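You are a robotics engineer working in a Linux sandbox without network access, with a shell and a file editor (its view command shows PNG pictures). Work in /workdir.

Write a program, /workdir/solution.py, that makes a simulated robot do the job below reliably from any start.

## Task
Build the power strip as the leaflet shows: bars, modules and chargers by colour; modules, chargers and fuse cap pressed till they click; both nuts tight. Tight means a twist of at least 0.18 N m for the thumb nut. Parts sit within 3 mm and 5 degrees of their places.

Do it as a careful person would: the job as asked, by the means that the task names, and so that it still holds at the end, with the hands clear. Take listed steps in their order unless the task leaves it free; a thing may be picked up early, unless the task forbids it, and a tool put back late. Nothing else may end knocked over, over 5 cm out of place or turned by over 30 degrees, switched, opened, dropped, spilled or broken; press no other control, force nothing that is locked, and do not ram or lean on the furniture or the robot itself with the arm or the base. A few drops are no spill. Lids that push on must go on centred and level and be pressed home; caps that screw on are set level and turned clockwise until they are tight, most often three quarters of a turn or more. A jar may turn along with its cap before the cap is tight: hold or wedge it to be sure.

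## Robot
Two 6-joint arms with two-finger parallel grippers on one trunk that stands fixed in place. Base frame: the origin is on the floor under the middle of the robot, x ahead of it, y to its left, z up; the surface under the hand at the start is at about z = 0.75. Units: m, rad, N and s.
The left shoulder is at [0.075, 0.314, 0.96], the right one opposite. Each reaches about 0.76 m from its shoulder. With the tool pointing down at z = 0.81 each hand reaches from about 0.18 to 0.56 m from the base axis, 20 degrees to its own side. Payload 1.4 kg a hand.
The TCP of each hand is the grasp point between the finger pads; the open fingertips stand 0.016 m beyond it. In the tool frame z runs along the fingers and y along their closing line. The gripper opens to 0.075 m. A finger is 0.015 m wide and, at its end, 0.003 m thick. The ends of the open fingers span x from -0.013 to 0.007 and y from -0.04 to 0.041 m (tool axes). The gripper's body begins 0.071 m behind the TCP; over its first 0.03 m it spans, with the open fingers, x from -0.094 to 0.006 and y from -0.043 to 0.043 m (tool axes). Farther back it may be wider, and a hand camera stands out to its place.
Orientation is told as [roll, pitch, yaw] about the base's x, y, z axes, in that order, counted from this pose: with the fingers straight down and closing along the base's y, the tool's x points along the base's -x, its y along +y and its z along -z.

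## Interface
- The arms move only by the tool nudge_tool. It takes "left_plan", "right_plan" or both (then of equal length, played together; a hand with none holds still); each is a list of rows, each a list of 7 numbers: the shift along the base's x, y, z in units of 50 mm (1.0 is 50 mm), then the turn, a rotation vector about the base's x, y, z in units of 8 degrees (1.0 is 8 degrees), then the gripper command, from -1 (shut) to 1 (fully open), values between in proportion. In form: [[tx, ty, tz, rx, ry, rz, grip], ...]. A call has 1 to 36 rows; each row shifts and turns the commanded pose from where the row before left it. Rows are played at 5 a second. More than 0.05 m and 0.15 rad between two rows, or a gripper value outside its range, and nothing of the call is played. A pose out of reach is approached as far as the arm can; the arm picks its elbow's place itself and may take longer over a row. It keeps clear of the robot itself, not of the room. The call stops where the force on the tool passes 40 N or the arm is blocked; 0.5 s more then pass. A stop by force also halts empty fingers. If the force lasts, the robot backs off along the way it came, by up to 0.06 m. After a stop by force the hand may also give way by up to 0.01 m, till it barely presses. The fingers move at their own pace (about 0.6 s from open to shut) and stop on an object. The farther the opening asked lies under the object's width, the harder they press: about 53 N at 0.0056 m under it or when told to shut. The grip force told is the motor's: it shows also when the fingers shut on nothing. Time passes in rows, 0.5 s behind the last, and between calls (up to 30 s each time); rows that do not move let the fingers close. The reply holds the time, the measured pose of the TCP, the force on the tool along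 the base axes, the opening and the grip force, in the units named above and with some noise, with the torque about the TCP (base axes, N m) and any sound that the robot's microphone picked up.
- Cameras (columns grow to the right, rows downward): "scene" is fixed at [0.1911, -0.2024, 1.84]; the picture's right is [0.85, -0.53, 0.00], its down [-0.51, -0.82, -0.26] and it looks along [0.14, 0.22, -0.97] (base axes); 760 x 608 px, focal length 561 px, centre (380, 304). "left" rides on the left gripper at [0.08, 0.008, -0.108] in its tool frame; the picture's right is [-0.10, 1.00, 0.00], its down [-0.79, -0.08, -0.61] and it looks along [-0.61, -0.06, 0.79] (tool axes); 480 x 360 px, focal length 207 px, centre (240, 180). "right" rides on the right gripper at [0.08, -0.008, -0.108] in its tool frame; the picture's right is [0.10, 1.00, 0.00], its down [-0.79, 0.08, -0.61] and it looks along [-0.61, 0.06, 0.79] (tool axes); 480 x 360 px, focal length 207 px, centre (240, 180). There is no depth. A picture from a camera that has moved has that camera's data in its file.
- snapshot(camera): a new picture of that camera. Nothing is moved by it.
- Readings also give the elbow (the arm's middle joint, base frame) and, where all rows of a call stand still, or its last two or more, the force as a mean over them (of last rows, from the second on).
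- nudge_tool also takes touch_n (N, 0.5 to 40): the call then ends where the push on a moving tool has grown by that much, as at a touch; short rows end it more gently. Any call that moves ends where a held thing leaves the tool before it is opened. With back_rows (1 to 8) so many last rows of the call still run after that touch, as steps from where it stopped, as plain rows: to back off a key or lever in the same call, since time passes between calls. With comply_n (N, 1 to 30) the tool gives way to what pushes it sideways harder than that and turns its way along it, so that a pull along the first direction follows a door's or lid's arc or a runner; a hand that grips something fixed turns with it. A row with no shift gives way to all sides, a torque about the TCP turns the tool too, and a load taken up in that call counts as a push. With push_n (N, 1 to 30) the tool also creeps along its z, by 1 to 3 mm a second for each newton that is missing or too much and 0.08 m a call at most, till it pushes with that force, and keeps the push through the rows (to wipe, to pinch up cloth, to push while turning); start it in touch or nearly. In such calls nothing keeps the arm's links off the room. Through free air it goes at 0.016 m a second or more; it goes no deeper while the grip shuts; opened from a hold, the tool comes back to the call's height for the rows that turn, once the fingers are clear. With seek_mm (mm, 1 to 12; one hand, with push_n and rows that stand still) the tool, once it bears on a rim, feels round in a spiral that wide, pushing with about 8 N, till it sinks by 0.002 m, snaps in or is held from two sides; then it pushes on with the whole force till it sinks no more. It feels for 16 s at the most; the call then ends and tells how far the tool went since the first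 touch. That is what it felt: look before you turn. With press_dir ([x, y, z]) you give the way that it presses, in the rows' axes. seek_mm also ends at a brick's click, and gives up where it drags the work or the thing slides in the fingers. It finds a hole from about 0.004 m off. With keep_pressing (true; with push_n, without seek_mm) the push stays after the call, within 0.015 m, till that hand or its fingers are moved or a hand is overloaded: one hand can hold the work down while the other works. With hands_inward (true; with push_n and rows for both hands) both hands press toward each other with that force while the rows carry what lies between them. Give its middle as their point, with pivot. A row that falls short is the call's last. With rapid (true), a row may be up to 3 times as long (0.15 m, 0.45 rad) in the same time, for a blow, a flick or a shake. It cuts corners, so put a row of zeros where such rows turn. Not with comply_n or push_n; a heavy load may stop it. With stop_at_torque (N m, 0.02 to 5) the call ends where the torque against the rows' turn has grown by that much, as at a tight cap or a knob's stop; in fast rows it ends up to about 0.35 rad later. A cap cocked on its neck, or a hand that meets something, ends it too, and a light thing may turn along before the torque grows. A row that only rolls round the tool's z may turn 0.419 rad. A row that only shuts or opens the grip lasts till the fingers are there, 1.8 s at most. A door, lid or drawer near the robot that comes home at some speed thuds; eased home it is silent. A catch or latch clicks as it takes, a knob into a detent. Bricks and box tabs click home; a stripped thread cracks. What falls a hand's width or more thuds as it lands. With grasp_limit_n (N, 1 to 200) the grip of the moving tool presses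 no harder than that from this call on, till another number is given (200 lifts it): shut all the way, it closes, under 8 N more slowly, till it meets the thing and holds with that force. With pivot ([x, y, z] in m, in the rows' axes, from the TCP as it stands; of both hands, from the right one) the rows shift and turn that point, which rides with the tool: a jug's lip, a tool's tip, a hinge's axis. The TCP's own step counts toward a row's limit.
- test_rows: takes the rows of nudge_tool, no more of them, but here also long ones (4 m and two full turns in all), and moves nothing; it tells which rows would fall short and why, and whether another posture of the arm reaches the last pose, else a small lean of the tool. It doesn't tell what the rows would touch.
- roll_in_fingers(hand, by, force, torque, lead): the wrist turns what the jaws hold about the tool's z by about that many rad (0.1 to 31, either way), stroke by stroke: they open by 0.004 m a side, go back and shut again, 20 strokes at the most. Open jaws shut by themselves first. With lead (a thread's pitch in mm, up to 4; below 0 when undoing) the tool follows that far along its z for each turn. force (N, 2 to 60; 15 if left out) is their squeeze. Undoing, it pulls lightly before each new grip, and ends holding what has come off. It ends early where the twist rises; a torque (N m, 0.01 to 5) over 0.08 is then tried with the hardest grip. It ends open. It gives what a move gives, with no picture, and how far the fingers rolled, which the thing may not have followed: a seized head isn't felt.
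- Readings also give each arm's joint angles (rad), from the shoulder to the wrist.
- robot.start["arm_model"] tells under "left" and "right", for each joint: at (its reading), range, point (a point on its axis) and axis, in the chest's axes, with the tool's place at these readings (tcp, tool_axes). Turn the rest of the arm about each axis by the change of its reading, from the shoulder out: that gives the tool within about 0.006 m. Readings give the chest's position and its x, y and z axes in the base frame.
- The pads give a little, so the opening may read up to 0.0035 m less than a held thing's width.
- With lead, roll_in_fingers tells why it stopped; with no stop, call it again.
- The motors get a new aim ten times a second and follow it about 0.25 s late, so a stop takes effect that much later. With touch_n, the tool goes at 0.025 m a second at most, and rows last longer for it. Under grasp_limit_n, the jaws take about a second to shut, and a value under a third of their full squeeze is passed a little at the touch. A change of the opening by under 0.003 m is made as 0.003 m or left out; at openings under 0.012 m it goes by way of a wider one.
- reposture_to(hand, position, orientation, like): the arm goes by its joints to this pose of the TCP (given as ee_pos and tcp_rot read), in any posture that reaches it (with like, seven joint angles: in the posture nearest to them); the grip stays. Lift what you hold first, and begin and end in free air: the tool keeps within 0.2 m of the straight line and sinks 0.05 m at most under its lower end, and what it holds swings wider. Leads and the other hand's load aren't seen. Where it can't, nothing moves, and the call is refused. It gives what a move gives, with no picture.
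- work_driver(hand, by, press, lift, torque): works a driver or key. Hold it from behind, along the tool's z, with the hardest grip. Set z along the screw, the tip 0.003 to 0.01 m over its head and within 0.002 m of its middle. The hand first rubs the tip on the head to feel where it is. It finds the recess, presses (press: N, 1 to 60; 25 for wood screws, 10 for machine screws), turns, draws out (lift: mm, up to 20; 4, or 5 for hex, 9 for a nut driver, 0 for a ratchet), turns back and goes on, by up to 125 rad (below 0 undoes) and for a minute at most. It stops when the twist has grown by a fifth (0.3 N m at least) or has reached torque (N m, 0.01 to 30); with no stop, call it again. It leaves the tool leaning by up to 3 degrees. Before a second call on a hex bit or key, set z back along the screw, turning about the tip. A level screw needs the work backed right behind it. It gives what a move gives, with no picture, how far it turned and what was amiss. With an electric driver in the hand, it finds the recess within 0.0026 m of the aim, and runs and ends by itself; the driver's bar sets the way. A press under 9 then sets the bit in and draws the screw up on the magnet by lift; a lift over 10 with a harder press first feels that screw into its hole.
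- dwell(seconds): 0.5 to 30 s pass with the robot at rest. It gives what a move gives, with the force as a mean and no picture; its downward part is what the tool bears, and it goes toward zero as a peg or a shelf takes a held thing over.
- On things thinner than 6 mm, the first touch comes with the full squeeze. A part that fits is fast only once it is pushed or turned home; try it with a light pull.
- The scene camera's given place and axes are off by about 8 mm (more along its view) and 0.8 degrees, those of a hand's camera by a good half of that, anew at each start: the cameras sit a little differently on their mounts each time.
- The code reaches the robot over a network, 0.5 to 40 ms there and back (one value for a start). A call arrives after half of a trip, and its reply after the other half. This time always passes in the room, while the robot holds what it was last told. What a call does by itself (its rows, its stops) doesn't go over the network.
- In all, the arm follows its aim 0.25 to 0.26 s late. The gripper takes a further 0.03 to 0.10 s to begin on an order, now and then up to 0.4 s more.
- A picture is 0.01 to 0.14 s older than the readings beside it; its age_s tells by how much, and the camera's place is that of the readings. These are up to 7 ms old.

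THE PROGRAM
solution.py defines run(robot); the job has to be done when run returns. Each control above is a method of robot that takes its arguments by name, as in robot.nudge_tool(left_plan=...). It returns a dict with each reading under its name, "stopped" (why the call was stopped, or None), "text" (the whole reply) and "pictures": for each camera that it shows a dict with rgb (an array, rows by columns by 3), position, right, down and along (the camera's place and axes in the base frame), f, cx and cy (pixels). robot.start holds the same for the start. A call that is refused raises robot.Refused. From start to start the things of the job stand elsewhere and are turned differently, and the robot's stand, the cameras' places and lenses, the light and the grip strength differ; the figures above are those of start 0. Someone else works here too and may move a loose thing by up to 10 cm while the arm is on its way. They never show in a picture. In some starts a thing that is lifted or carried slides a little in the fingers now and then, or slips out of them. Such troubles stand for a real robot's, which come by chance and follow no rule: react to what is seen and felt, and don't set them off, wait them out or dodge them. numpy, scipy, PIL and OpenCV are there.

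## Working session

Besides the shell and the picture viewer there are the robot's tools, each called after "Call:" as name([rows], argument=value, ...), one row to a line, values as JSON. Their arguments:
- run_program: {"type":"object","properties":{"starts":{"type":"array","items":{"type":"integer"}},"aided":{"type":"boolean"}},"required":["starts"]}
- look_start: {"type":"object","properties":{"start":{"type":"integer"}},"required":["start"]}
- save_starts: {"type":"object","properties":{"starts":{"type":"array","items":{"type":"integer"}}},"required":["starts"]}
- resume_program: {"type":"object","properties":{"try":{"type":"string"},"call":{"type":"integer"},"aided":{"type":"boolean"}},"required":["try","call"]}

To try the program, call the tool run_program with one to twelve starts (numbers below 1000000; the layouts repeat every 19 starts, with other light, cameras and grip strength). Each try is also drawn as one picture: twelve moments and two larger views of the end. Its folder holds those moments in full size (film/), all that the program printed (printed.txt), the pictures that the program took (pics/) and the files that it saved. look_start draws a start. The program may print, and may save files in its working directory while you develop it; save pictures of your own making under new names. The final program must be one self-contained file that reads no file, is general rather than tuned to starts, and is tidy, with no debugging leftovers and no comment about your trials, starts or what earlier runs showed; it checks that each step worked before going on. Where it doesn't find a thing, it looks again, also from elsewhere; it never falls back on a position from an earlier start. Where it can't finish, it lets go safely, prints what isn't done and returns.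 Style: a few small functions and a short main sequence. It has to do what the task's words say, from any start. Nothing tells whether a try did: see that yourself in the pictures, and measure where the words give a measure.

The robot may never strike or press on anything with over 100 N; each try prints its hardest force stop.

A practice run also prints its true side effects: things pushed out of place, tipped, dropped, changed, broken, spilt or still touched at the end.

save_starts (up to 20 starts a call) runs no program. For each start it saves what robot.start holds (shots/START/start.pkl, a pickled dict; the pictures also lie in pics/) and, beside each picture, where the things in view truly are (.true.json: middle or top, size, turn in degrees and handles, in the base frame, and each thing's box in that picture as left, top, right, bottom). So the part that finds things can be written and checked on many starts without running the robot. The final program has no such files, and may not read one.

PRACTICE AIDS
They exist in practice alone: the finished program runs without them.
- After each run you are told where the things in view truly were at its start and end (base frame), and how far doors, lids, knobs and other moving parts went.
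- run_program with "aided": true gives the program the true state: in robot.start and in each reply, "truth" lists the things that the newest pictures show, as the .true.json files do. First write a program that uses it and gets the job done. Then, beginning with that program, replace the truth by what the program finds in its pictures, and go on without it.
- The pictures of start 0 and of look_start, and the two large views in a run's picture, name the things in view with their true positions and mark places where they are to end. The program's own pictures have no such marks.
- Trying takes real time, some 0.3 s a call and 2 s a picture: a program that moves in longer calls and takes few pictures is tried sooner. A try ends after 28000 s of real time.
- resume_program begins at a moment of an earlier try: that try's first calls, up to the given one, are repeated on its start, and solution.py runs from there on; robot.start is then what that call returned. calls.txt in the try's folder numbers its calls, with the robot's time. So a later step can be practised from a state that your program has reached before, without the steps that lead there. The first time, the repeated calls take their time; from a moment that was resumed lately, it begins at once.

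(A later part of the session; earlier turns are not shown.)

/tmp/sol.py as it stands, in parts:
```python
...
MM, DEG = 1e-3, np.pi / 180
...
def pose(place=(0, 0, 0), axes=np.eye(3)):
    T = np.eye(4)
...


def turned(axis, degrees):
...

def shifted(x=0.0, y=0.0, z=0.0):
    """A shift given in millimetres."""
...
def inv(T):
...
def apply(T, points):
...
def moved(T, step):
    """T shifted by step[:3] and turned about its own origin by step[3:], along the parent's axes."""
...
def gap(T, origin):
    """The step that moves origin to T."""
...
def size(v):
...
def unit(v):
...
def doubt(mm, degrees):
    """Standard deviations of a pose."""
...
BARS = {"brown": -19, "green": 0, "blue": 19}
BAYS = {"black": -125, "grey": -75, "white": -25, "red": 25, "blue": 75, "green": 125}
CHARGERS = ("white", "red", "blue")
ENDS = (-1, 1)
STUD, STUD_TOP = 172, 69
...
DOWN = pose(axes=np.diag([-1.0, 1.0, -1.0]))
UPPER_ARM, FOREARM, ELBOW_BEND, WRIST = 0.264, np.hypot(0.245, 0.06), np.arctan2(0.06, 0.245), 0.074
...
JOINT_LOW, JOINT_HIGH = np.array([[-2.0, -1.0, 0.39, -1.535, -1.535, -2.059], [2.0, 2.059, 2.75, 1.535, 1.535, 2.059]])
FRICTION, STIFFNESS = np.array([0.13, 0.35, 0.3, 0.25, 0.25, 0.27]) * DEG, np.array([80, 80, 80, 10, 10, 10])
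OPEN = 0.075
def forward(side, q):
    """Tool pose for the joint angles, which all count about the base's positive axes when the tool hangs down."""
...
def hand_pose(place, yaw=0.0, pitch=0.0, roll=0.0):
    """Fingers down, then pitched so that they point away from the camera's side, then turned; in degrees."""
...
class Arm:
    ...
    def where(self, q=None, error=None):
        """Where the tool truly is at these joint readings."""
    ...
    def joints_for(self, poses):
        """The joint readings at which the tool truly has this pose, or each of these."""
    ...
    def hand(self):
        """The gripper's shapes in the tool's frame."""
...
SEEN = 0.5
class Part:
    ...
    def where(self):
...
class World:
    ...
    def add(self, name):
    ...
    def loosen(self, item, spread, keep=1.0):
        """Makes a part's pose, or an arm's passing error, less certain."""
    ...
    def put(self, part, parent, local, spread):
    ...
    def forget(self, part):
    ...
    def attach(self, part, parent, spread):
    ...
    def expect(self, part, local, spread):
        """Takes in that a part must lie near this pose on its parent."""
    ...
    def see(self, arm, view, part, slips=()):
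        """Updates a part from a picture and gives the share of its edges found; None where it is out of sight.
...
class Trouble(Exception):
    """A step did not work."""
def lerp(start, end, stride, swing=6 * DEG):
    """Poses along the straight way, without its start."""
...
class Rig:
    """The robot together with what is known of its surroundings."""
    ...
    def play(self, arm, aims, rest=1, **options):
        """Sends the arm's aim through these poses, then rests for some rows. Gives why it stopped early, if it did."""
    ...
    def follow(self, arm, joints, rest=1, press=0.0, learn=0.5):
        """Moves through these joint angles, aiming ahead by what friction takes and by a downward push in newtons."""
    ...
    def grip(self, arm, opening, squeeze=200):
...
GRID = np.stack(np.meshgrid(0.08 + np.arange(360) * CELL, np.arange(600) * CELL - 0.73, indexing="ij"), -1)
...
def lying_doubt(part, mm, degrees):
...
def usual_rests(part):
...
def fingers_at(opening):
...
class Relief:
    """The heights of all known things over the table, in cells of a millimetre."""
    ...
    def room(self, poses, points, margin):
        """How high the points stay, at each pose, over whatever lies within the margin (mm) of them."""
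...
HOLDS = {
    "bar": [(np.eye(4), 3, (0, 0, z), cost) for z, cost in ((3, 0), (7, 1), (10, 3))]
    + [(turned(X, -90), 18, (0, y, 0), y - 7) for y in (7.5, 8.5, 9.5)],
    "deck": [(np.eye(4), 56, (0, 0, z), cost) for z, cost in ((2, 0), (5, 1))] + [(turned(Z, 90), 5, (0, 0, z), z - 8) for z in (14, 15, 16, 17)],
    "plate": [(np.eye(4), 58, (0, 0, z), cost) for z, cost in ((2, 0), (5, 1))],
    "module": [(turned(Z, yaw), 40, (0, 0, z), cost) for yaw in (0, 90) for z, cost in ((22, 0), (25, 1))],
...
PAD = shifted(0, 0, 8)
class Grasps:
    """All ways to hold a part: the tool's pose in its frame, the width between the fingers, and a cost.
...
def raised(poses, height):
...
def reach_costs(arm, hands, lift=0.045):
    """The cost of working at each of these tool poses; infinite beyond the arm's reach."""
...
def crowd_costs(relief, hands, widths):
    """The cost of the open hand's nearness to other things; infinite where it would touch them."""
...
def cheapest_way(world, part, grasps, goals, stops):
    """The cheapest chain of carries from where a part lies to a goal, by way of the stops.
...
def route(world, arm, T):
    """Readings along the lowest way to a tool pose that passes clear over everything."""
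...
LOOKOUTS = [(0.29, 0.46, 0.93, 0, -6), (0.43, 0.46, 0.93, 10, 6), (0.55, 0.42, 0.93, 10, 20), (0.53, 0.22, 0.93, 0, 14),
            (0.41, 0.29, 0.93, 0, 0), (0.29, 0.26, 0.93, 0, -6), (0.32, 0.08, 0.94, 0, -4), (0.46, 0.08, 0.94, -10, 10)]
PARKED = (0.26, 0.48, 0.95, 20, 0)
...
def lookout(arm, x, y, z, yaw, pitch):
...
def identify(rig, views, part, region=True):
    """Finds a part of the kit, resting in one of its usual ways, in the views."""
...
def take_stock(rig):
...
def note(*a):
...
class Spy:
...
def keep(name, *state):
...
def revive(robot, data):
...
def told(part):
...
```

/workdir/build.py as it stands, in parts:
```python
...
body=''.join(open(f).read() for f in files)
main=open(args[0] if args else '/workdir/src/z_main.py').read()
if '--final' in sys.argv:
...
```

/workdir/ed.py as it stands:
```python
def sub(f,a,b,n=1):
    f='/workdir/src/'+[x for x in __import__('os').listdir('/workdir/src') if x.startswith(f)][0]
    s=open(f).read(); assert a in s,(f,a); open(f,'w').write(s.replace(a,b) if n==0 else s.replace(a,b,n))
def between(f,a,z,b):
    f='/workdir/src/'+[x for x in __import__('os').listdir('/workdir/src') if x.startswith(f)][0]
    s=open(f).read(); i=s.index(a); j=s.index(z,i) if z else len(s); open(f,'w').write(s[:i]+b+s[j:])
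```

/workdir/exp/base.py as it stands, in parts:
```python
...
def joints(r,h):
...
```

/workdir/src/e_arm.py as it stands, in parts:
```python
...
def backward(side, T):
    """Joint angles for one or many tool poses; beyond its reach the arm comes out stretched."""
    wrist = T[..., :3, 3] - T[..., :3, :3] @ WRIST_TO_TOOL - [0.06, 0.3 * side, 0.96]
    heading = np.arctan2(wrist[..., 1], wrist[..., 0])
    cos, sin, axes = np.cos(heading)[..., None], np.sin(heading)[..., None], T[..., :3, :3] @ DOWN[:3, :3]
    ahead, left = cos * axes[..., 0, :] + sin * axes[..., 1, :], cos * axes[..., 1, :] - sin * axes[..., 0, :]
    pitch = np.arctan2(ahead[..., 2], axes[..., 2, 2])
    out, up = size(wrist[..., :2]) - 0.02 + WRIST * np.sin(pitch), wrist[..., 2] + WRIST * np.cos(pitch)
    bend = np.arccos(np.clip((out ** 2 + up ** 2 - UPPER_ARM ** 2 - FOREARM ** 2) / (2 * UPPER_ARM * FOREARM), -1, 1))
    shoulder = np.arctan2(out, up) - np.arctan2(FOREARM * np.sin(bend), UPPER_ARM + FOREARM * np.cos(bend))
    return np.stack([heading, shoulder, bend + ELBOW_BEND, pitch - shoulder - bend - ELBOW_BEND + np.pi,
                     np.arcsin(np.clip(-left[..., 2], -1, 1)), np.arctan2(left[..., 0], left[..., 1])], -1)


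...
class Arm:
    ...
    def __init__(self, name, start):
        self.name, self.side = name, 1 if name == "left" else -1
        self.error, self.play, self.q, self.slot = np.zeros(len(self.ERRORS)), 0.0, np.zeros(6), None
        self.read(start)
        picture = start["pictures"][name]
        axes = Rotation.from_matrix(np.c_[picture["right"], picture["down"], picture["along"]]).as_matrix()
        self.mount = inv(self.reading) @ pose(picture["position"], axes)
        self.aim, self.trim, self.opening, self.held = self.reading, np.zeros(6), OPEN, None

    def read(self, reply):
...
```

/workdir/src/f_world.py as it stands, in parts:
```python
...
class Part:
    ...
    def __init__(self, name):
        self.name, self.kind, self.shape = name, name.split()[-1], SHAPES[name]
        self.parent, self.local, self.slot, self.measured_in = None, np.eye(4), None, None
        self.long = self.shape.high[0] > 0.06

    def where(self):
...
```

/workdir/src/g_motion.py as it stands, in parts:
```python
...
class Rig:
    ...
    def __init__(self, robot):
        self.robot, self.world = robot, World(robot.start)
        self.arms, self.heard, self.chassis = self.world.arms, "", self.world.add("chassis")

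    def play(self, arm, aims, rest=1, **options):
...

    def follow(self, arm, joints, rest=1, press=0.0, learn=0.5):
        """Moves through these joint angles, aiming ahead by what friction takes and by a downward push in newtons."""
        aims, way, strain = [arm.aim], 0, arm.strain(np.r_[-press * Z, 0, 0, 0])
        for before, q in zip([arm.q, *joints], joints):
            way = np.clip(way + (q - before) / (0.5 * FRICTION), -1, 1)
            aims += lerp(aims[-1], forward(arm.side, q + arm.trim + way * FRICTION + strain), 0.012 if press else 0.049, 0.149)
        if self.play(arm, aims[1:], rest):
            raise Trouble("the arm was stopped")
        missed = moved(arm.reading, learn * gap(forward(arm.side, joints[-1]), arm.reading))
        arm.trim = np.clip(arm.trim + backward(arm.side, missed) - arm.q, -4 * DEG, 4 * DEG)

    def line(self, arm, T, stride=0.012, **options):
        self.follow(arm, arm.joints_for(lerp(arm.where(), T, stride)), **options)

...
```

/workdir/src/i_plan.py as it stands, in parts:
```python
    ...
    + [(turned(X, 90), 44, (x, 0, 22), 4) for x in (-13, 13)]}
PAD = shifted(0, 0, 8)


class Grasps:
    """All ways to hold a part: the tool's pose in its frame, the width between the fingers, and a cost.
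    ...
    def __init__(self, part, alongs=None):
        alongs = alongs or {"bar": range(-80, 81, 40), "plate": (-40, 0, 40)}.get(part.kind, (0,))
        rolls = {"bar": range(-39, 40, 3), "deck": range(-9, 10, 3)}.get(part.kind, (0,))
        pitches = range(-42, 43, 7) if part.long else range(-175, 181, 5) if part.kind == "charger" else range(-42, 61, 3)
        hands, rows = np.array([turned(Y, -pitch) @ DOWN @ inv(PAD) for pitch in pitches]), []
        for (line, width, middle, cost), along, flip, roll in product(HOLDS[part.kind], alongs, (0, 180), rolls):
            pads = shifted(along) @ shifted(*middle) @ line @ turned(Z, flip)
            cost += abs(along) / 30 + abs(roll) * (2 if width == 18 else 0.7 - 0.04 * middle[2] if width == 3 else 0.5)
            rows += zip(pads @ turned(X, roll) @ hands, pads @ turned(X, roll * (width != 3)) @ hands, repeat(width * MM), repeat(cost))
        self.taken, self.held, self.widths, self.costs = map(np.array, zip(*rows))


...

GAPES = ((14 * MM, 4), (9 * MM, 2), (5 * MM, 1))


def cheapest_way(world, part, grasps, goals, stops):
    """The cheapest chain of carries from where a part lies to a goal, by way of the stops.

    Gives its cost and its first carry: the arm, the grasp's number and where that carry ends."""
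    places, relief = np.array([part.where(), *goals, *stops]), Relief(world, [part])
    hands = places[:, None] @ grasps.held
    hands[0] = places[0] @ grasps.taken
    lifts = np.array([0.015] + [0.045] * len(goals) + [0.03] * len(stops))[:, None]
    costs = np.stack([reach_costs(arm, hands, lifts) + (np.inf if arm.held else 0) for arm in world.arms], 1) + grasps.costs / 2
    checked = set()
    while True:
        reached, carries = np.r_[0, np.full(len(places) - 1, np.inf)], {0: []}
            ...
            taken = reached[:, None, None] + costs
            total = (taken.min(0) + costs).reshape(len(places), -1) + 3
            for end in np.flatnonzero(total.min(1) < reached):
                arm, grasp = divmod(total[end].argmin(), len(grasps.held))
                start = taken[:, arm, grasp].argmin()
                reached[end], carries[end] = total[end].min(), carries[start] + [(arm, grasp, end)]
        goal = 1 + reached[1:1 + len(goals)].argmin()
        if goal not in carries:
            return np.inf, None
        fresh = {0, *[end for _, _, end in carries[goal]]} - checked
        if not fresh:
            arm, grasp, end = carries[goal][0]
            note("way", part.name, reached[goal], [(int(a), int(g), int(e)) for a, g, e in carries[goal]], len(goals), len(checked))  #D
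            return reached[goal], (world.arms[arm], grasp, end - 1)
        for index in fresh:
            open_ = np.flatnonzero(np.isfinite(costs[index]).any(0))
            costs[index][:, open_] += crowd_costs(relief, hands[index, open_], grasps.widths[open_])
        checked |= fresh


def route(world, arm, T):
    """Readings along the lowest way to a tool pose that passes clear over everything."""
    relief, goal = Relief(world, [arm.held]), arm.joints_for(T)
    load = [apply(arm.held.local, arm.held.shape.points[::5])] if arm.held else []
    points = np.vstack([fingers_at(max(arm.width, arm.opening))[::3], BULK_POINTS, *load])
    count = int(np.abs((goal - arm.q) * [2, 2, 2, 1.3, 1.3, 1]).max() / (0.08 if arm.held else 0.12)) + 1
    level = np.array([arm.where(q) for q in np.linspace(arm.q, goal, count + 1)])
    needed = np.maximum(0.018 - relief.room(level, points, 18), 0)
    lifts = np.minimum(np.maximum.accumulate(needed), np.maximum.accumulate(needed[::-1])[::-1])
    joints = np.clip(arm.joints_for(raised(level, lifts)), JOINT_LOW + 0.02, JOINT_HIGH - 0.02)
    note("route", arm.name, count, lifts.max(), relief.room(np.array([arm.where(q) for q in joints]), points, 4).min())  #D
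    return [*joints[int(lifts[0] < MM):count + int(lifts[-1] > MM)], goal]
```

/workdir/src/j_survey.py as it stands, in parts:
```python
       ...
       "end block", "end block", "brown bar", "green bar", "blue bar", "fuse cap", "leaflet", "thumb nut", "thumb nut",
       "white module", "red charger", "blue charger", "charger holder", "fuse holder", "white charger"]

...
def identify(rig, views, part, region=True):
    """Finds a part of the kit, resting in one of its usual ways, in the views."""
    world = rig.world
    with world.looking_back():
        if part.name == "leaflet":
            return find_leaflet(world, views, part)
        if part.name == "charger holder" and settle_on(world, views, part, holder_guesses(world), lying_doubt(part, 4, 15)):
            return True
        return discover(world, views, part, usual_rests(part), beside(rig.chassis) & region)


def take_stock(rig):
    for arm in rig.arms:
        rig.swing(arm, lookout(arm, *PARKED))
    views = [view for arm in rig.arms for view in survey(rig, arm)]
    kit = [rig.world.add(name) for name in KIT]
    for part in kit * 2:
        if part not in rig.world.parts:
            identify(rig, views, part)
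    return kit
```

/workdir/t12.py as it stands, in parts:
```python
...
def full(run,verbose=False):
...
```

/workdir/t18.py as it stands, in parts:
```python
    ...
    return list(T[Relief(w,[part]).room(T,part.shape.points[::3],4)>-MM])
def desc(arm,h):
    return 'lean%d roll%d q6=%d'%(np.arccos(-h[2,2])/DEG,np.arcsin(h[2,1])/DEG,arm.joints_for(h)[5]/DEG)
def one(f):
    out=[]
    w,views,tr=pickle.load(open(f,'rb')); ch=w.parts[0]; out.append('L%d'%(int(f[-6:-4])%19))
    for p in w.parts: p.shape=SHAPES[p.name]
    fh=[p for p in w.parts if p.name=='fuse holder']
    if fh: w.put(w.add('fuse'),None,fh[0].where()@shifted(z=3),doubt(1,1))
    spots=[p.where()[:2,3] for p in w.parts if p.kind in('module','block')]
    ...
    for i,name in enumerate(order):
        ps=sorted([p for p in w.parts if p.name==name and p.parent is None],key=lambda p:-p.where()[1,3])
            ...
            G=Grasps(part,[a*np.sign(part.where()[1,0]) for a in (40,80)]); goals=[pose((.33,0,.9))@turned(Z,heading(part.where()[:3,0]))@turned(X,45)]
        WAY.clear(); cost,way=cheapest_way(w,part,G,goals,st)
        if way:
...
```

```bash
cd /workdir && export OMP_NUM_THREADS=1 OPENBLAS_NUM_THREADS=1 && python3 - <<'E'
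from ed import *
# tips-only holds for the edge of reach
sub('i_','''        hands, rows = np.array([turned(Y, -pitch) @ DOWN @ inv(PAD) for pitch in pitches]), []
        for (line, width, middle, cost), along, flip, roll in product(HOLDS[part.kind], alongs, (0, 180), rolls):
            pads = shifted(along) @ shifted(*middle) @ line @ turned(Z, flip)
            cost += abs(along) / 30 +''','''        shorts = (0, 5) if part.kind in ("nut", "cap") else (0,)
        hands, rows = np.array([turned(Y, -pitch) @ DOWN @ inv(PAD) for pitch in pitches]), []
        for (line, width, middle, cost), along, flip, roll, short in product(HOLDS[part.kind], alongs, (0, 180), rolls, shorts):
            pads = shifted(along) @ shifted(*middle) @ line @ turned(Z, flip) @ shifted(-short)
            cost += abs(along) / 30 + 1.5 * short +''')
sub('i_','''    Gives its cost and its first carry: the arm, the grasp's number and where that carry ends."""''','''    Gives its first carry: the arm, the grasp, and the number of the goal or stop at which it ends."""''')
sub('i_','''            return np.inf, None
''','''            raise Trouble("no hand can bring it to its place")
''')
sub('i_','return reached[goal], (world.arms[arm], grasp, end - 1)','return world.arms[arm], (grasps.taken[grasp], grasps.held[grasp], grasps.widths[grasp]), end - 1')
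sub('i_','''    joints = np.clip(arm.joints_for(raised(level, lifts)), JOINT_LOW + 0.02, JOINT_HIGH - 0.02)
''','''    joints = arm.joints_for(raised(level, lifts))
    joints[:, 3:] = np.clip(joints, JOINT_LOW + 0.02, JOINT_HIGH - 0.02)[:, 3:]
''')
sub('i_','''GAPES = ((14 * MM, 4), (9 * MM, 2), (5 * MM, 1))


''','')
sub('i_','''PAD = shifted(0, 0, 8)
''','''PAD = shifted(0, 0, 8)
# How much wider than a part the fingers may open, each with the room (mm) that they then need.
GAPES = ((14 * MM, 4), (9 * MM, 2), (5 * MM, 1))
''')
sub('e_','(2 * UPPER_ARM * FOREARM), -1, 1))','(2 * UPPER_ARM * FOREARM), -1, 0.996))')
between('g_','    def follow(','    def line(','''    def follow(self, arm, joints, rest=1, press=0.0, learn=0.5):
        """Moves through these joint angles, aiming ahead by what friction takes and by a downward push in newtons."""
        aims, way, strain = [arm.aim], 0, arm.strain(np.r_[-press * Z, 0, 0, 0])
        for before, q in zip([arm.q, *joints], joints):
            way = np.clip(way + (q - before) / (0.5 * FRICTION), -1, 1)
            aims += lerp(aims[-1], moved(forward(arm.side, q + way * FRICTION + strain), arm.trim), 0.012 if press else 0.049, 0.149)
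        if self.play(arm, aims[1:], rest):
            raise Trouble("the arm was stopped")
        arm.trim = np.clip(arm.trim + learn * gap(forward(arm.side, joints[-1]), arm.reading), -doubt(15, 3), doubt(15, 3))

''')
sub('g_','''        self.arms, self.heard, self.chassis = self.world.arms, "", self.world.add("chassis")
''','''        self.arms, self.heard, self.chassis, self.spots = self.world.arms, "", self.world.add("chassis"), []
''')
sub('f_','''        self.long = self.shape.high[0] > 0.06
''','''        self.long, self.home = self.shape.high[0] > 0.06, None
''')
sub('e_','''        self.aim, self.trim, self.opening, self.held = self.reading, np.zeros(6), OPEN, None
''','''        self.aim, self.trim, self.opening, self.held, self.held_width = self.reading, np.zeros(6), OPEN, None, 0.0
''')
sub('j_','"fuse holder", "white charger"]','"fuse holder", "fuse", "white charger"]')
sub('j_','''        if part.name == "charger holder" and''','''        if part.name == "fuse" and part.home is None:
            for holder in [other for other in world.parts if other.name == "fuse holder"]:
                world.put(part, holder, shifted(z=3), doubt(0.3, 1))
            return part in world.parts
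        if part.name == "charger holder" and''')
sub('j_','''            identify(rig, views, part)
    return kit
''','''            identify(rig, views, part)
    rig.spots = [part.where()[:2, 3] for part in rig.world.parts if part.kind in ("module", "block")]
    return kit
''')
open('src/k_skills.py','w').write('''# ---------------------------------------------------------------- picking up and setting down

def backed(hand, height):
    """A tool pose drawn up along the fingers' faces."""
    return moved(hand, unit(Z - hand[2, 1] * hand[:3, 1]) * height)


def park(rig, arm):
    if not arm.held and size(gap(arm.where(), lookout(arm, *PARKED))[:3]) > 0.04:
        rig.follow(arm, route(rig.world, arm, lookout(arm, *PARKED)))


def travel(rig, arm, T):
    park(rig, rig.arms[arm.side > 0])
    rig.follow(arm, route(rig.world, arm, T), rest=2)


def distance(part, point):
    inside = apply(inv(part.where()), point)
    return size(inside - np.clip(inside, part.shape.low, part.shape.high))


def slips(part):
    """How far a part may have got since it was last seen."""
    if isinstance(part.parent, Arm):
        return [doubt((3, 0.3, 3), (0.5, 6, 0.5))]
    return [] if part.parent else [doubt((4, 4, 0), (0, 0, 1.5 if part.long else 6))]


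def look(rig, arm, *wanted):
    """Measures the wanted things and those near a hand in a new picture. Gives those that are where they should be."""
    view, world = rig.view(arm), rig.world
    near = [p for p in world.parts if p.kind != "leaflet" and (p in wanted or distance(p, arm.where()[:3, 3]) < 0.08)]
    seen = [p for p in sorted(near, key=lambda p: p is not arm.held) if (world.see(arm, view, p, slips(p)) or 0) >= SEEN]
    return seen + [part.parent for part in seen]


def find_again(rig, part):
    """Looks for a part around where it was last, then from ever more places."""
    last, views = part.where()[:3, 3], []
    posts = sorted(product([arm for arm in rig.arms if not arm.held], LOOKOUTS), key=lambda post: size(lookout(post[0], *post[1])[:3, 3] - last))
    for group, reach in ((posts[:4], 0.14), (posts[4:8], 0.3), (posts[8:], 2.0)):
        for arm, place in sorted(group, key=lambda post: post[0].side):
            travel(rig, arm, lookout(arm, *place))
            views.append(rig.view(arm))
        if identify(rig, views, part, size(GRID - last[:2]) < reach):
            return
    raise Trouble("it was not found")


def gape(world, part, hand, width):
    """How far the fingers can open around a part."""
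    relief = Relief(world, [part])
    fitting = [extra for extra, margin in GAPES if relief.room(hand[None], fingers_at(width + extra), margin)[0] > 0]
    return min(width + max(fitting, default=GAPES[-1][0] + MM), OPEN)


def let_go(rig, arm, part):
    arm.held = None
    rig.grip(arm, gape(rig.world, part, arm.where(), arm.width + MM))
    rig.line(arm, backed(arm.where(), 0.045))


def approach(rig, arm, part, grasp, width):
    """Brings the open fingers around a part, looking at it on the way."""
    tips = apply(part.where() @ grasp, fingers_at(width + 0.025))[:, 2].min()
    clear = apply(part.where(), part.shape.corners)[:, 2].max() - tips + 6 * MM
    arm.opening = min(width + 0.025, OPEN)
    travel(rig, arm, backed(part.where() @ grasp, clear + 0.02))
    for _ in range(2):
        if part not in look(rig, arm, part):
            raise Trouble("it is not where it was")
        arm.opening = gape(rig.world, part, part.where() @ grasp, width)
        rig.reach(arm, backed(part.where() @ grasp, clear), 1.5 * MM)
    rig.reach(arm, part.where() @ grasp, 1.2 * MM)
    if Relief(rig.world).room(arm.where()[None], fingers_at(arm.width), 0)[0] < 2.5 * MM and part.long and width > 4 * MM:
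        rig.line(arm, part.where() @ grasp, press=2, learn=0)


def pick(rig, arm, part, taken, held, width):
    world, giver = rig.world, part.parent
    approach(rig, arm, part, taken, width)
    look(rig, arm); told(part)  #D
    part.home = part.home if giver in (*rig.arms, rig.chassis) else part.where()
    rig.grip(arm, 0)
    if not max(width - 4 * MM, MM) < arm.width < width + 4 * MM:
        raise Trouble("the fingers did not close on it")
    world.attach(part, arm, doubt((0.5, 4, 0.5), (3 if np.allclose(taken, held) else 40, 1, 5)))
    world.expect(part, inv(held), doubt((50, 0.5, 50), (1, 50, 1)))
    arm.held, arm.held_width = part, arm.width
    if giver in rig.arms:
        let_go(rig, giver, part)
    else:
        rig.line(arm, raised(arm.where(), 0.03), 0.006)
    look(rig, arm, part)
    told(part); note("in hand", gap(part.local, inv(held)), arm.width)  #D


def free_stops(rig, part):
    """Poses at which a small part can be left on the table: where it lies, or where other parts lay."""
    if part.long or part.kind == "fuse":
        return []
    rest = usual_rests(part)[-1]
    spots = rig.spots + [part.where()[:2, 3]] * (part.parent is None)
    stops = np.array([pose([*spot, 0]) @ turned(Z, yaw) @ rest for spot in spots for yaw in range(0, 360, 15)])
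    return list(stops[Relief(rig.world, [part]).room(stops, part.shape.points[::3], 4) > -MM])


def set_down(rig, arm, T):
    part = arm.held
    travel(rig, arm, raised(T, 0.02) @ inv(part.local))
    look(rig, arm)
    rig.reach(arm, raised(T, 5 * MM) @ inv(part.local), 1.5 * MM)
    rig.line(arm, T @ inv(part.local), 0.004, press=1.5, learn=0)
    rig.world.put(part, None, T, lying_doubt(part, 3, 4))
    let_go(rig, arm, part)


def offer(rig, part):
    """Lifts a bar that lies flat by its edges and holds it up tilted, so that the other hand can take it by its faces."""
    T = part.where()
    meeting = pose([0.33, 0, 0.9]) @ turned(Z, 90 * np.sign(T[1, 0])) @ turned(X, 45)
    arm, grasp, _ = cheapest_way(rig.world, part, Grasps(part, [np.sign(T[1, 0] * T[1, 3]) * mm for mm in (40, 80)]), [meeting], [])
    pick(rig, arm, part, *grasp)
    travel(rig, arm, meeting @ inv(part.local))
    along = (inv(part.local) @ PAD)[0, 3] / MM
    return Grasps(part, [along - 75 * np.sign(along)])


def free_hands(rig):
    """Sets down whatever is still held, and draws the hands back."""
    for arm in rig.arms:
        part = arm.held
        if part and arm.width > max(arm.held_width - 4 * MM, 0.8 * MM):
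            stops = np.array([part.home, *free_stops(rig, part)])
            hands = stops @ inv(part.local)
            costs = reach_costs(arm, hands) + crowd_costs(Relief(rig.world, [part]), hands, np.full(len(hands), arm.width))
            set_down(rig, arm, stops[costs.argmin()])
        elif part or arm.opening == 0:
            if part:
                rig.world.attach(part, None, doubt(1, 1))
                rig.world.forget(part)
            let_go(rig, arm, part)


# ---------------------------------------------------------------- putting in place

# For each kind: its height in place, how far above that it meets a rim, and is past it (mm), and the pushes that seat it (N).
CLICK = [14, 22, 29, 35]
FITS = {"bar": (17, 20, 4, [5]), "deck": (28, 41, 31, [4]), "module": (33.1, 4, 2, CLICK), "block": (33, 36, 28, [4]),
        "plate": (53, 16, 3, [6]), "nut": (57, 12, 9, [2]), "fuse": (48, 17, 11, [3]), "cap": (61, 16, 3, CLICK),
        "charger": (61.1, 16, 12, CLICK)}


def seats(part, end=0):
    """The poses on the chassis at which a part is in its place."""
    colour = "black" if part.kind in ("fuse", "cap") else part.name.split()[0]
    x, y = (0, BARS[colour]) if part.kind == "bar" else (BAYS.get(colour, end * STUD), 0)
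    yaws = range(0, 360, {"deck": 360, "nut": 15, "fuse": 15, "cap": 15}.get(part.kind, 180))
    rolls = (0, 180) if part.kind == "bar" else (0,)
    return [shifted(x, y, FITS[part.kind][0]) @ turned(Z, yaw) @ turned(X, roll) for yaw in yaws for roll in rolls]


def offset(rig, part, seat):
    return gap(inv(rig.chassis.where()) @ part.where(), seat)


def holding_at(rig, part, seat, step):
    """The tool pose that holds a part this step away from its seat."""
    return rig.chassis.where() @ moved(seat, np.array(step)) @ inv(part.local)


def post_watcher(rig, arm):
    """Brings a free hand's camera over the end of the chassis that is on its side."""
    end = max(apply(rig.chassis.where(), np.outer(ENDS, X) * 0.22), key=lambda point: point[1] * arm.side)
    posts = np.array([hand_pose([end[0] + 0.02 - pitch * 2 * MM, end[1], 0.89], -10 * arm.side, pitch) for pitch in (5, 15, 25, 35)])
    travel(rig, arm, posts[reach_costs(arm, posts).argmin()])
    return arm


def work_in(rig, arm, eyes, seat, rim, depth):
    """Lowers the held part to this depth over its seat; where it lands on a rim, it hops to a new spot, ever farther out."""
    part, misses, blocked = arm.held, 0, False
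    while misses < 25:
        for eye in eyes:
            look(rig, eye, part, rig.chassis)
        height = offset(rig, part, seat)[2]
        if height < depth + 0.05 * MM * misses:
            return
        aside = 0.3 * MM * np.sqrt(max(misses - 2, 0)) * np.array([np.cos(2.4 * misses), np.sin(2.4 * misses)])
        drop = max(4 * MM, 0.6 * (height - rim))
        levels = height + np.r_[np.array([6, 6, 3, 0] * blocked) * MM, -drop / 2, -drop]
        rig.follow(arm, arm.joints_for([holding_at(rig, part, seat, [*aside, level]) for level in levels]),
                   learn=0.5 if height - drop > rim + 2 * MM else np.array([0.4, 0.4, 0, 0, 0, 0.4]))
        blocked = bool(offset(rig, part, seat)[2] > height - MM)
        misses += blocked
        note("  off", round(height * 1e3, 1), offset(rig, part, seat), aside * 1e3, blocked, arm.force)  #D
    raise Trouble("it does not go in")


def press_home(rig, arm, pushes):
    """Pushes down ever harder, till a snap is heard."""
    here, rig.heard = arm.q, ""
    for push in pushes:
        rig.follow(arm, [here], rest=2, press=push, learn=0)
        if "snap" in rig.heard:
            break
    rig.follow(arm, [arm.q], press=1, learn=0)
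    rig.world.loosen(rig.chassis, doubt((1, 1, 0), (0, 0, 0.3)))
    return "snap" in rig.heard


def fit(rig, arm, seat):
    part = arm.held
    _, rim, depth, pushes = FITS[part.kind]
    travel(rig, arm, holding_at(rig, part, seat, Z * (rim + 25) * MM))
    eyes = [arm, post_watcher(rig, rig.arms[arm.side > 0])] if part.long else [arm]
    keep("over " + part.name, rig)  #D
    work_in(rig, arm, eyes, seat, rim * MM, depth * MM)
    rig.line(arm, holding_at(rig, part, seat, Z * 0), 0.005, press=1, learn=0)
    note("  off", offset(rig, part, seat))  #D
    clicked = press_home(rig, arm, pushes)
    note("PRESSED", clicked, offset(rig, part, seat))  #D
    rig.world.attach(part, rig.chassis, doubt(0.7, 0.5))
    let_go(rig, arm, part)
    seen = part in look(rig, arm, part)
    note("PLACED", part.name, seen, offset(rig, part, seat)); told(part); told(rig.chassis)  #D
    rig.world.expect(part, seat, doubt((1, 0.5, 0.3), (0.3, 0.3, 1)))


def carry(rig, part, places):
    """Carries a part to its place, or to a spot from where it can be taken better. Tells whether it is in its place."""
    if part not in rig.world.parts:
        find_again(rig, part)
    grasps = offer(rig, part) if part.kind == "bar" and abs(part.where()[2, 2]) < 0.5 else Grasps(part)
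    stops = free_stops(rig, part)
    arm, grasp, index = cheapest_way(rig.world, part, grasps, [rig.chassis.where() @ seat for seat in places], stops)
    pick(rig, arm, part, *grasp)
    if index < len(places):
        fit(rig, arm, places[index])
    else:
        set_down(rig, arm, stops[index - len(places)])
    return index < len(places)


def install(rig, part, end):
    for _ in range(6):
        try:
            if carry(rig, part, seats(part, end)):
                return True
        except Trouble as trouble:
            print(f"{part.name}: {trouble}")
            note("TROUBLE", part.name, trouble)  #D
            if STRICT: raise  #D
            free_hands(rig)
            rig.world.forget(part)
    return False


''')
open('src/z_main.py','w').write('''STRICT = True  #D
STEPS = [*[colour + " bar" for colour in BARS], "deck", *[colour + " module" for colour in BAYS], "end block", "end block",
         "face plate", "thumb nut", "thumb nut", "fuse", "fuse cap", *[colour + " charger" for colour in CHARGERS]]


def run(robot):
    robot = Spy(robot)
    if _STATE: rig, = revive(robot, _STATE)
    else: rig = Rig(robot); rig.kit = take_stock(rig); rig.k = 0; keep('stock', rig)
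    while rig.k < len(STEPS):
        name = STEPS[rig.k]
        part = max([p for p in rig.kit if p.name == name and p.parent is not rig.chassis], key=lambda p: p.where()[1, 3])
        end = np.sign(rig.chassis.where()[1, 0]) * (-1 if STEPS[rig.k - 1] == name else 1) * (part.kind in ("block", "nut"))
        note('=====', name)
        if name == 'thumb nut': return
        install(rig, part, end)
        rig.k += 1
        keep(name, rig)
''')
E
sed -i 's/cost,way=cheapest_way(w,part,G,goals,st)/way=cw(w,part,G,goals,st); cost=way and WAY[0][2]/; s/^def desc/def cw(*a):\n    try: return cheapest_way(*a)\n    except Trouble: return None\ndef desc/' t18.py;  python3 t18.py 5 17 | grep -E "NONE|nut|cap"; python3 build.py
```

```text
  NONE fuse cap [763.6 220.2 749.3] reach 20 bulk -8.484652980433992
  NONE thumb nut [ 724.  -210.1  749.3] reach 44 bulk -2.3278037558699394
```

Call:
run_program(starts=[39,40,41,45], aided=true)

```text
start 39: the program crashed; ended at 211 s after 146 calls; force stops 0; side effects: none; picture: runs/018_start39/film.png
truly, at the start (base frame, m): strip chassis middle [0.538, -0.029, 0.784], turned -87.0 degrees; brown bus bar middle [0.646, 0.162, 0.761], turned -87.0 degrees; green bus bar middle [0.679, 0.164, 0.761], turned -87.0 degrees; blue bus bar middle [0.613, 0.16, 0.761], turned -87.0 degrees; module deck middle [0.669, -0.192, 0.766], turned -91.0 degrees; face plate middle [0.398, -0.034, 0.764], turned -84.0 degrees; end block middle [0.415, -0.278, 0.76], turned 153.0 degrees; end block middle [0.659, -0.435, 0.76], turned -161.0 degrees; cartridge fuse middle [0.548, 0.307, 0.769], turned -87.0 degrees; fuse module middle [0.436, 0.306, 0.766], turned -79.0 degrees; lamp module middle [0.477, 0.236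, 0.765], turned -167.0 degrees; white socket module middle [0.453, 0.374, 0.764], turned -83.0 degrees; red socket module middle [0.546, 0.254, 0.764], turned -78.0 degrees; blue socket module middle [0.385, 0.213, 0.764], turned -64.0 degrees; usb module middle [0.531, 0.388, 0.764], turned -131.0 degrees; thumb nut middle [0.573, -0.317, 0.758], turned -107.0 degrees
truly, at the end (base frame, m): strip chassis middle [0.538, -0.029, 0.784], turned -87.0 degrees; brown bus bar middle [0.519, -0.03, 0.767], turned -87.0 degrees; green bus bar middle [0.672, 0.163, 0.761], turned -83.0 degrees; blue bus bar middle [0.613, 0.16, 0.761], turned -87.0 degrees; module deck middle [0.669, -0.192, 0.766], turned -91.0 degrees; face plate middle [0.398, -0.034, 0.764], turned -84.0 degrees; end block middle [0.415, -0.278, 0.76], turned 153.0 degrees; end block middle [0.659, -0.435, 0.76], turned -161.0 degrees; lamp module middle [0.477, 0.236, 0.765], turned -167.0 degrees; white socket module middle [0.453, 0.374, 0.764], turned -83.0 degrees; red socket module middle [0.546, 0.254, 0.764], turned -78.0 degrees; blue socket module middle [0.385, 0.213, 0.764], turned -64.0 degrees; usb module middle [0.531, 0.388, 0.764], turned -131.0 degrees; thumb nut middle [0.573, -0.317, 0.758], turned -107.0 degrees; thumb nut middle [0.462, -0.516, 0.758], turned -116.0 degrees; fuse cap middle [0.713, 0.409, 0.762], turned -153.0 degrees
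green bar: the arm was stopped
Traceback (most recent call last):
  File "solution.py", line 1556, in run
    install(rig, part, end)
    ~~~~~~~^^^^^^^^^^^^^^^^
  File "solution.py", line 1476, in install
    if carry(rig, part, seats(part, end)):
       ~~~~~^^^^^^^^^^^^^^^^^^^^^^^^^^^^^
  File "solution.py", line 1467, in carry
    fit(rig, arm, places[index])
    ~~~^^^^^^^^^^^^^^^^^^^^^^^^^
  File "solution.py", line 1443, in fit
    travel(rig, arm, holding_at(rig, part, seat, Z * (rim + 25) * MM))
    ~~~~~~^^^^^^^^^^^^^^^^^^^^^^^^^^^^^^^^^^^^^^^^^^^^^^^^^^^^^^^^^^^^
  File "solution.py", line 1242, in travel
    rig.follow(arm, route(rig.world, arm, T), rest=2)
    ~~~~~~~~~~^^^^^^^^^^^^^^^^^^^^^^^^^^^^^^^^^^^^^^^
  File "solution.py", line 767, in follow
    raise Trouble("the arm was stopped")
<run_path>.Trouble: the arm was stopped

start 40: the program crashed; ended at 384 s after 290 calls; force stops 0; side effects: none; picture: runs/018_start40/film.png
truly, at the start (base frame, m): strip chassis middle [0.388, -0.029, 0.784], turned -87.0 degrees; brown bus bar middle [0.496, 0.162, 0.761], turned -87.0 degrees; green bus bar middle [0.529, 0.164, 0.761], turned -87.0 degrees; blue bus bar middle [0.463, 0.16, 0.761], turned -87.0 degrees; module deck middle [0.541, -0.195, 0.766], turned -94.0 degrees; face plate middle [0.253, -0.08, 0.764], turned -82.0 degrees; end block middle [0.358, -0.256, 0.761], turned -93.0 degrees; end block middle [0.331, -0.453, 0.76], turned 4.0 degrees; fuse module middle [0.246, 0.267, 0.766], turned -74.0 degrees; lamp module middle [0.314, 0.272, 0.765], turned -81.0 degrees; white socket module middle [0.227, 0.366, 0.764], turned 22.0 degrees; red socket module middle [0.399, 0.227, 0.764], turned -87.0 degrees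; blue socket module middle [0.248, 0.178, 0.764], turned 59.0 degrees; usb module middle [0.414, 0.467, 0.764], turned 73.0 degrees; thumb nut middle [0.296, -0.369, 0.758], turned -33.0 degrees; thumb nut middle [0.438, -0.291, 0.758], turned -173.0 degrees
truly, at the end (base frame, m): strip chassis middle [0.388, -0.029, 0.784], turned -87.0 degrees; brown bus bar middle [0.369, -0.03, 0.767], turned -87.0 degrees; module deck middle [0.387, -0.028, 0.782], turned -87.0 degrees; face plate middle [0.253, -0.08, 0.764], turned -82.0 degrees; end block middle [0.358, -0.256, 0.761], turned -93.0 degrees; end block middle [0.331, -0.453, 0.76], turned 4.0 degrees; fuse module middle [0.38, 0.097, 0.799], turned -87.0 degrees; lamp module middle [0.383, 0.047, 0.799], turned -87.0 degrees; white socket module middle [0.277, 0.36, 0.764], turned 0.0 degrees; red socket module middle [0.399, 0.227, 0.764], turned -87.0 degrees; blue socket module middle [0.248, 0.178, 0.764], turned 59.0 degrees; usb module middle [0.414, 0.467, 0.764], turned 73.0 degrees; thumb nut middle [0.296, -0.369, 0.758], turned -33.0 degrees; thumb nut middle [0.438, -0.291, 0.758], turned -173.0 degrees; fuse cap middle [0.571, 0.257, 0.762], turned 107.0 degrees; white test charger middle [0.492, -0.507, 0.761], turned -33.0 degrees
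white module: the arm was stopped
Traceback (most recent call last):
  File "solution.py", line 1556, in run
    install(rig, part, end)
    ~~~~~~~^^^^^^^^^^^^^^^^
  File "solution.py", line 1476, in install
    if carry(rig, part, seats(part, end)):
       ~~~~~^^^^^^^^^^^^^^^^^^^^^^^^^^^^^
  File "solution.py", line 1467, in carry
    fit(rig, arm, places[index])
    ~~~^^^^^^^^^^^^^^^^^^^^^^^^^
  File "solution.py", line 1443, in fit
    travel(rig, arm, holding_at(rig, part, seat, Z * (rim + 25) * MM))
    ~~~~~~^^^^^^^^^^^^^^^^^^^^^^^^^^^^^^^^^^^^^^^^^^^^^^^^^^^^^^^^^^^^
  File "solution.py", line 1242, in travel
    rig.follow(arm, route(rig.world, arm, T), rest=2)
    ~~~~~~~~~~^^^^^^^^^^^^^^^^^^^^^^^^^^^^^^^^^^^^^^^
  File "solution.py", line 767, in follow
    raise Trouble("the arm was stopped")
<run_path>.Trouble: the arm was stopped

start 41: the program crashed; ended at 219 s after 131 calls; force stops 0; side effects: rail bar green is still touched; picture: runs/018_start41/film.png
truly, at the start (base frame, m): strip chassis middle [0.438, 0.021, 0.784], turned -87.0 degrees; brown bus bar middle [0.546, 0.212, 0.761], turned -87.0 degrees; green bus bar middle [0.61, 0.211, 0.751], turned -87.0 degrees; blue bus bar middle [0.513, 0.21, 0.761], turned -87.0 degrees; module deck middle [0.567, -0.182, 0.766], turned -87.0 degrees; face plate middle [0.303, 0.011, 0.764], turned -85.0 degrees; end block middle [0.323, -0.413, 0.76], turned -152.0 degrees; end block middle [0.485, -0.289, 0.76], turned -168.0 degrees; cartridge fuse middle [0.448, 0.357, 0.769], turned -87.0 degrees; fuse module middle [0.372, 0.393, 0.766], turned -97.0 degrees; lamp module middle [0.371, 0.267, 0.765], turned -87.0 degrees; white socket module middle [0.275,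 0.397, 0.764], turned 56.0 degrees; red socket module middle [0.443, 0.289, 0.764], turned -91.0 degrees; blue socket module middle [0.3, 0.26, 0.764], turned -51.0 degrees; usb module middle [0.449, 0.505, 0.764], turned 151.0 degrees; thumb nut middle [0.349, -0.251, 0.758], turned 94.0 degrees
truly, at the end (base frame, m): strip chassis middle [0.438, 0.021, 0.784], turned -87.0 degrees; brown bus bar middle [0.419, 0.021, 0.767], turned -87.0 degrees; green bus bar middle [0.343, 0.007, 0.897], turned -90.0 degrees; blue bus bar middle [0.513, 0.21, 0.761], turned -87.0 degrees; module deck middle [0.567, -0.182, 0.766], turned -87.0 degrees; face plate middle [0.303, 0.011, 0.764], turned -85.0 degrees; end block middle [0.323, -0.413, 0.76], turned -152.0 degrees; end block middle [0.485, -0.289, 0.76], turned -168.0 degrees; cartridge fuse middle [0.448, 0.357, 0.769], turned -87.0 degrees; fuse module middle [0.372, 0.393, 0.766], turned -97.0 degrees; lamp module middle [0.371, 0.267, 0.765], turned -87.0 degrees; white socket module middle [0.275, 0.397, 0.764], turned 56.0 degrees; red socket module middle [0.443, 0.289, 0.764], turned -91.0 degrees; blue socket module middle [0.3, 0.26, 0.764], turned -51.0 degrees; usb module middle [0.449, 0.505, 0.764], turned 151.0 degrees; thumb nut middle [0.349, -0.251, 0.758], turned 94.0 degrees
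green bar: the fingers did not close on it
Traceback (most recent call last):
  File "solution.py", line 1556, in run
    install(rig, part, end)
    ~~~~~~~^^^^^^^^^^^^^^^^
  File "solution.py", line 1476, in install
    if carry(rig, part, seats(part, end)):
       ~~~~~^^^^^^^^^^^^^^^^^^^^^^^^^^^^^
  File "solution.py", line 1465, in carry
    pick(rig, arm, part, *grasp)
    ~~~~^^^^^^^^^^^^^^^^^^^^^^^^
  File "solution.py", line 1314, in pick
    raise Trouble("the fingers did not close on it")
<run_path>.Trouble: the fingers did not close on it

start 45: the program crashed; ended at 191 s after 102 calls; force stops 0; side effects: none; picture: runs/018_start45/film.png
truly, at the start (base frame, m): strip chassis middle [0.329, 0.059, 0.784], turned 95.0 degrees; brown bus bar middle [0.446, 0.262, 0.761], turned -87.0 degrees; green bus bar middle [0.508, 0.271, 0.751], turned -84.0 degrees; blue bus bar middle [0.413, 0.26, 0.761], turned -87.0 degrees; module deck middle [0.468, -0.128, 0.766], turned -90.0 degrees; face plate middle [0.205, 0.063, 0.764], turned -84.0 degrees; end block middle [0.411, -0.397, 0.76], turned 22.0 degrees; end block middle [0.33, -0.439, 0.76], turned -177.0 degrees; cartridge fuse middle [0.348, 0.407, 0.769], turned -87.0 degrees; fuse module middle [0.279, 0.428, 0.766], turned -88.0 degrees; lamp module middle [0.287, 0.339, 0.765], turned -89.0 degrees; white socket module middle [0.184, 0.451, 0.764], turned -32.0 degrees; red socket module middle [0.35, 0.302, 0.764], turned 4.0 degrees; blue socket module middle [0.189, 0.339, 0.764], turned -72.0 degrees; usb module middle [0.416, 0.461, 0.764], turned -100.0 degrees; thumb nut middle [0.381, -0.219, 0.758], turned -110.0 degrees
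truly, at the end (base frame, m): strip chassis middle [0.329, 0.059, 0.784], turned 95.0 degrees; brown bus bar middle [0.348, 0.059, 0.767], turned -85.0 degrees; green bus bar middle [0.507, 0.271, 0.751], turned -84.0 degrees; blue bus bar middle [0.413, 0.26, 0.761], turned -87.0 degrees; module deck middle [0.468, -0.128, 0.766], turned -90.0 degrees; face plate middle [0.205, 0.063, 0.764], turned -84.0 degrees; end block middle [0.411, -0.397, 0.76], turned 22.0 degrees; end block middle [0.33, -0.439, 0.76], turned -177.0 degrees; fuse module middle [0.279, 0.428, 0.766], turned -88.0 degrees; lamp module middle [0.287, 0.339, 0.765], turned -89.0 degrees; white socket module middle [0.184, 0.451, 0.764], turned -32.0 degrees; red socket module middle [0.35, 0.302, 0.764], turned 4.0 degrees; blue socket module middle [0.189, 0.339, 0.764], turned -72.0 degrees; thumb nut middle [0.381, -0.219, 0.758], turned -110.0 degrees; thumb nut middle [0.203, -0.232, 0.758], turned -19.0 degrees; fuse cap middle [0.277, 0.525, 0.762], turned 22.0 degrees
green bar: the arm was stopped
Traceback (most recent call last):
  File "solution.py", line 1556, in run
    install(rig, part, end)
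    ~~~~~~~^^^^^^^^^^^^^^^^
  File "solution.py", line 1476, in install
    if carry(rig, part, seats(part, end)):
       ~~~~~^^^^^^^^^^^^^^^^^^^^^^^^^^^^^
  File "solution.py", line 1462, in carry
    grasps = offer(rig, part) if part.kind == "bar" and abs(part.where()[2, 2]) < 0.5 else Grasps(part)
             ~~~~~^^^^^^^^^^^
  File "solution.py", line 1351, in offer
    pick(rig, arm, part, *grasp)
    ~~~~^^^^^^^^^^^^^^^^^^^^^^^^
  File "solution.py", line 1321, in pick
    rig.line(arm, raised(arm.where(), 0.03), 0.006)
    ~~~~~~~~^^^^^^^^^^^^^^^^^^^^^^^^^^^^^^^^^^^^^^^
  File "solution.py", line 771, in line
    self.follow(arm, arm.joints_for(lerp(arm.where(), T, stride)), **options)
    ~~~~~~~~~~~^^^^^^^^^^^^^^^^^^^^^^^^^^^^^^^^^^^^^^^^^^^^^^^^^^^^^^^^^^^^^^
  File "solution.py", line 767, in follow
    raise Trouble("the arm was stopped")
<run_path>.Trouble: the arm was stopped
```

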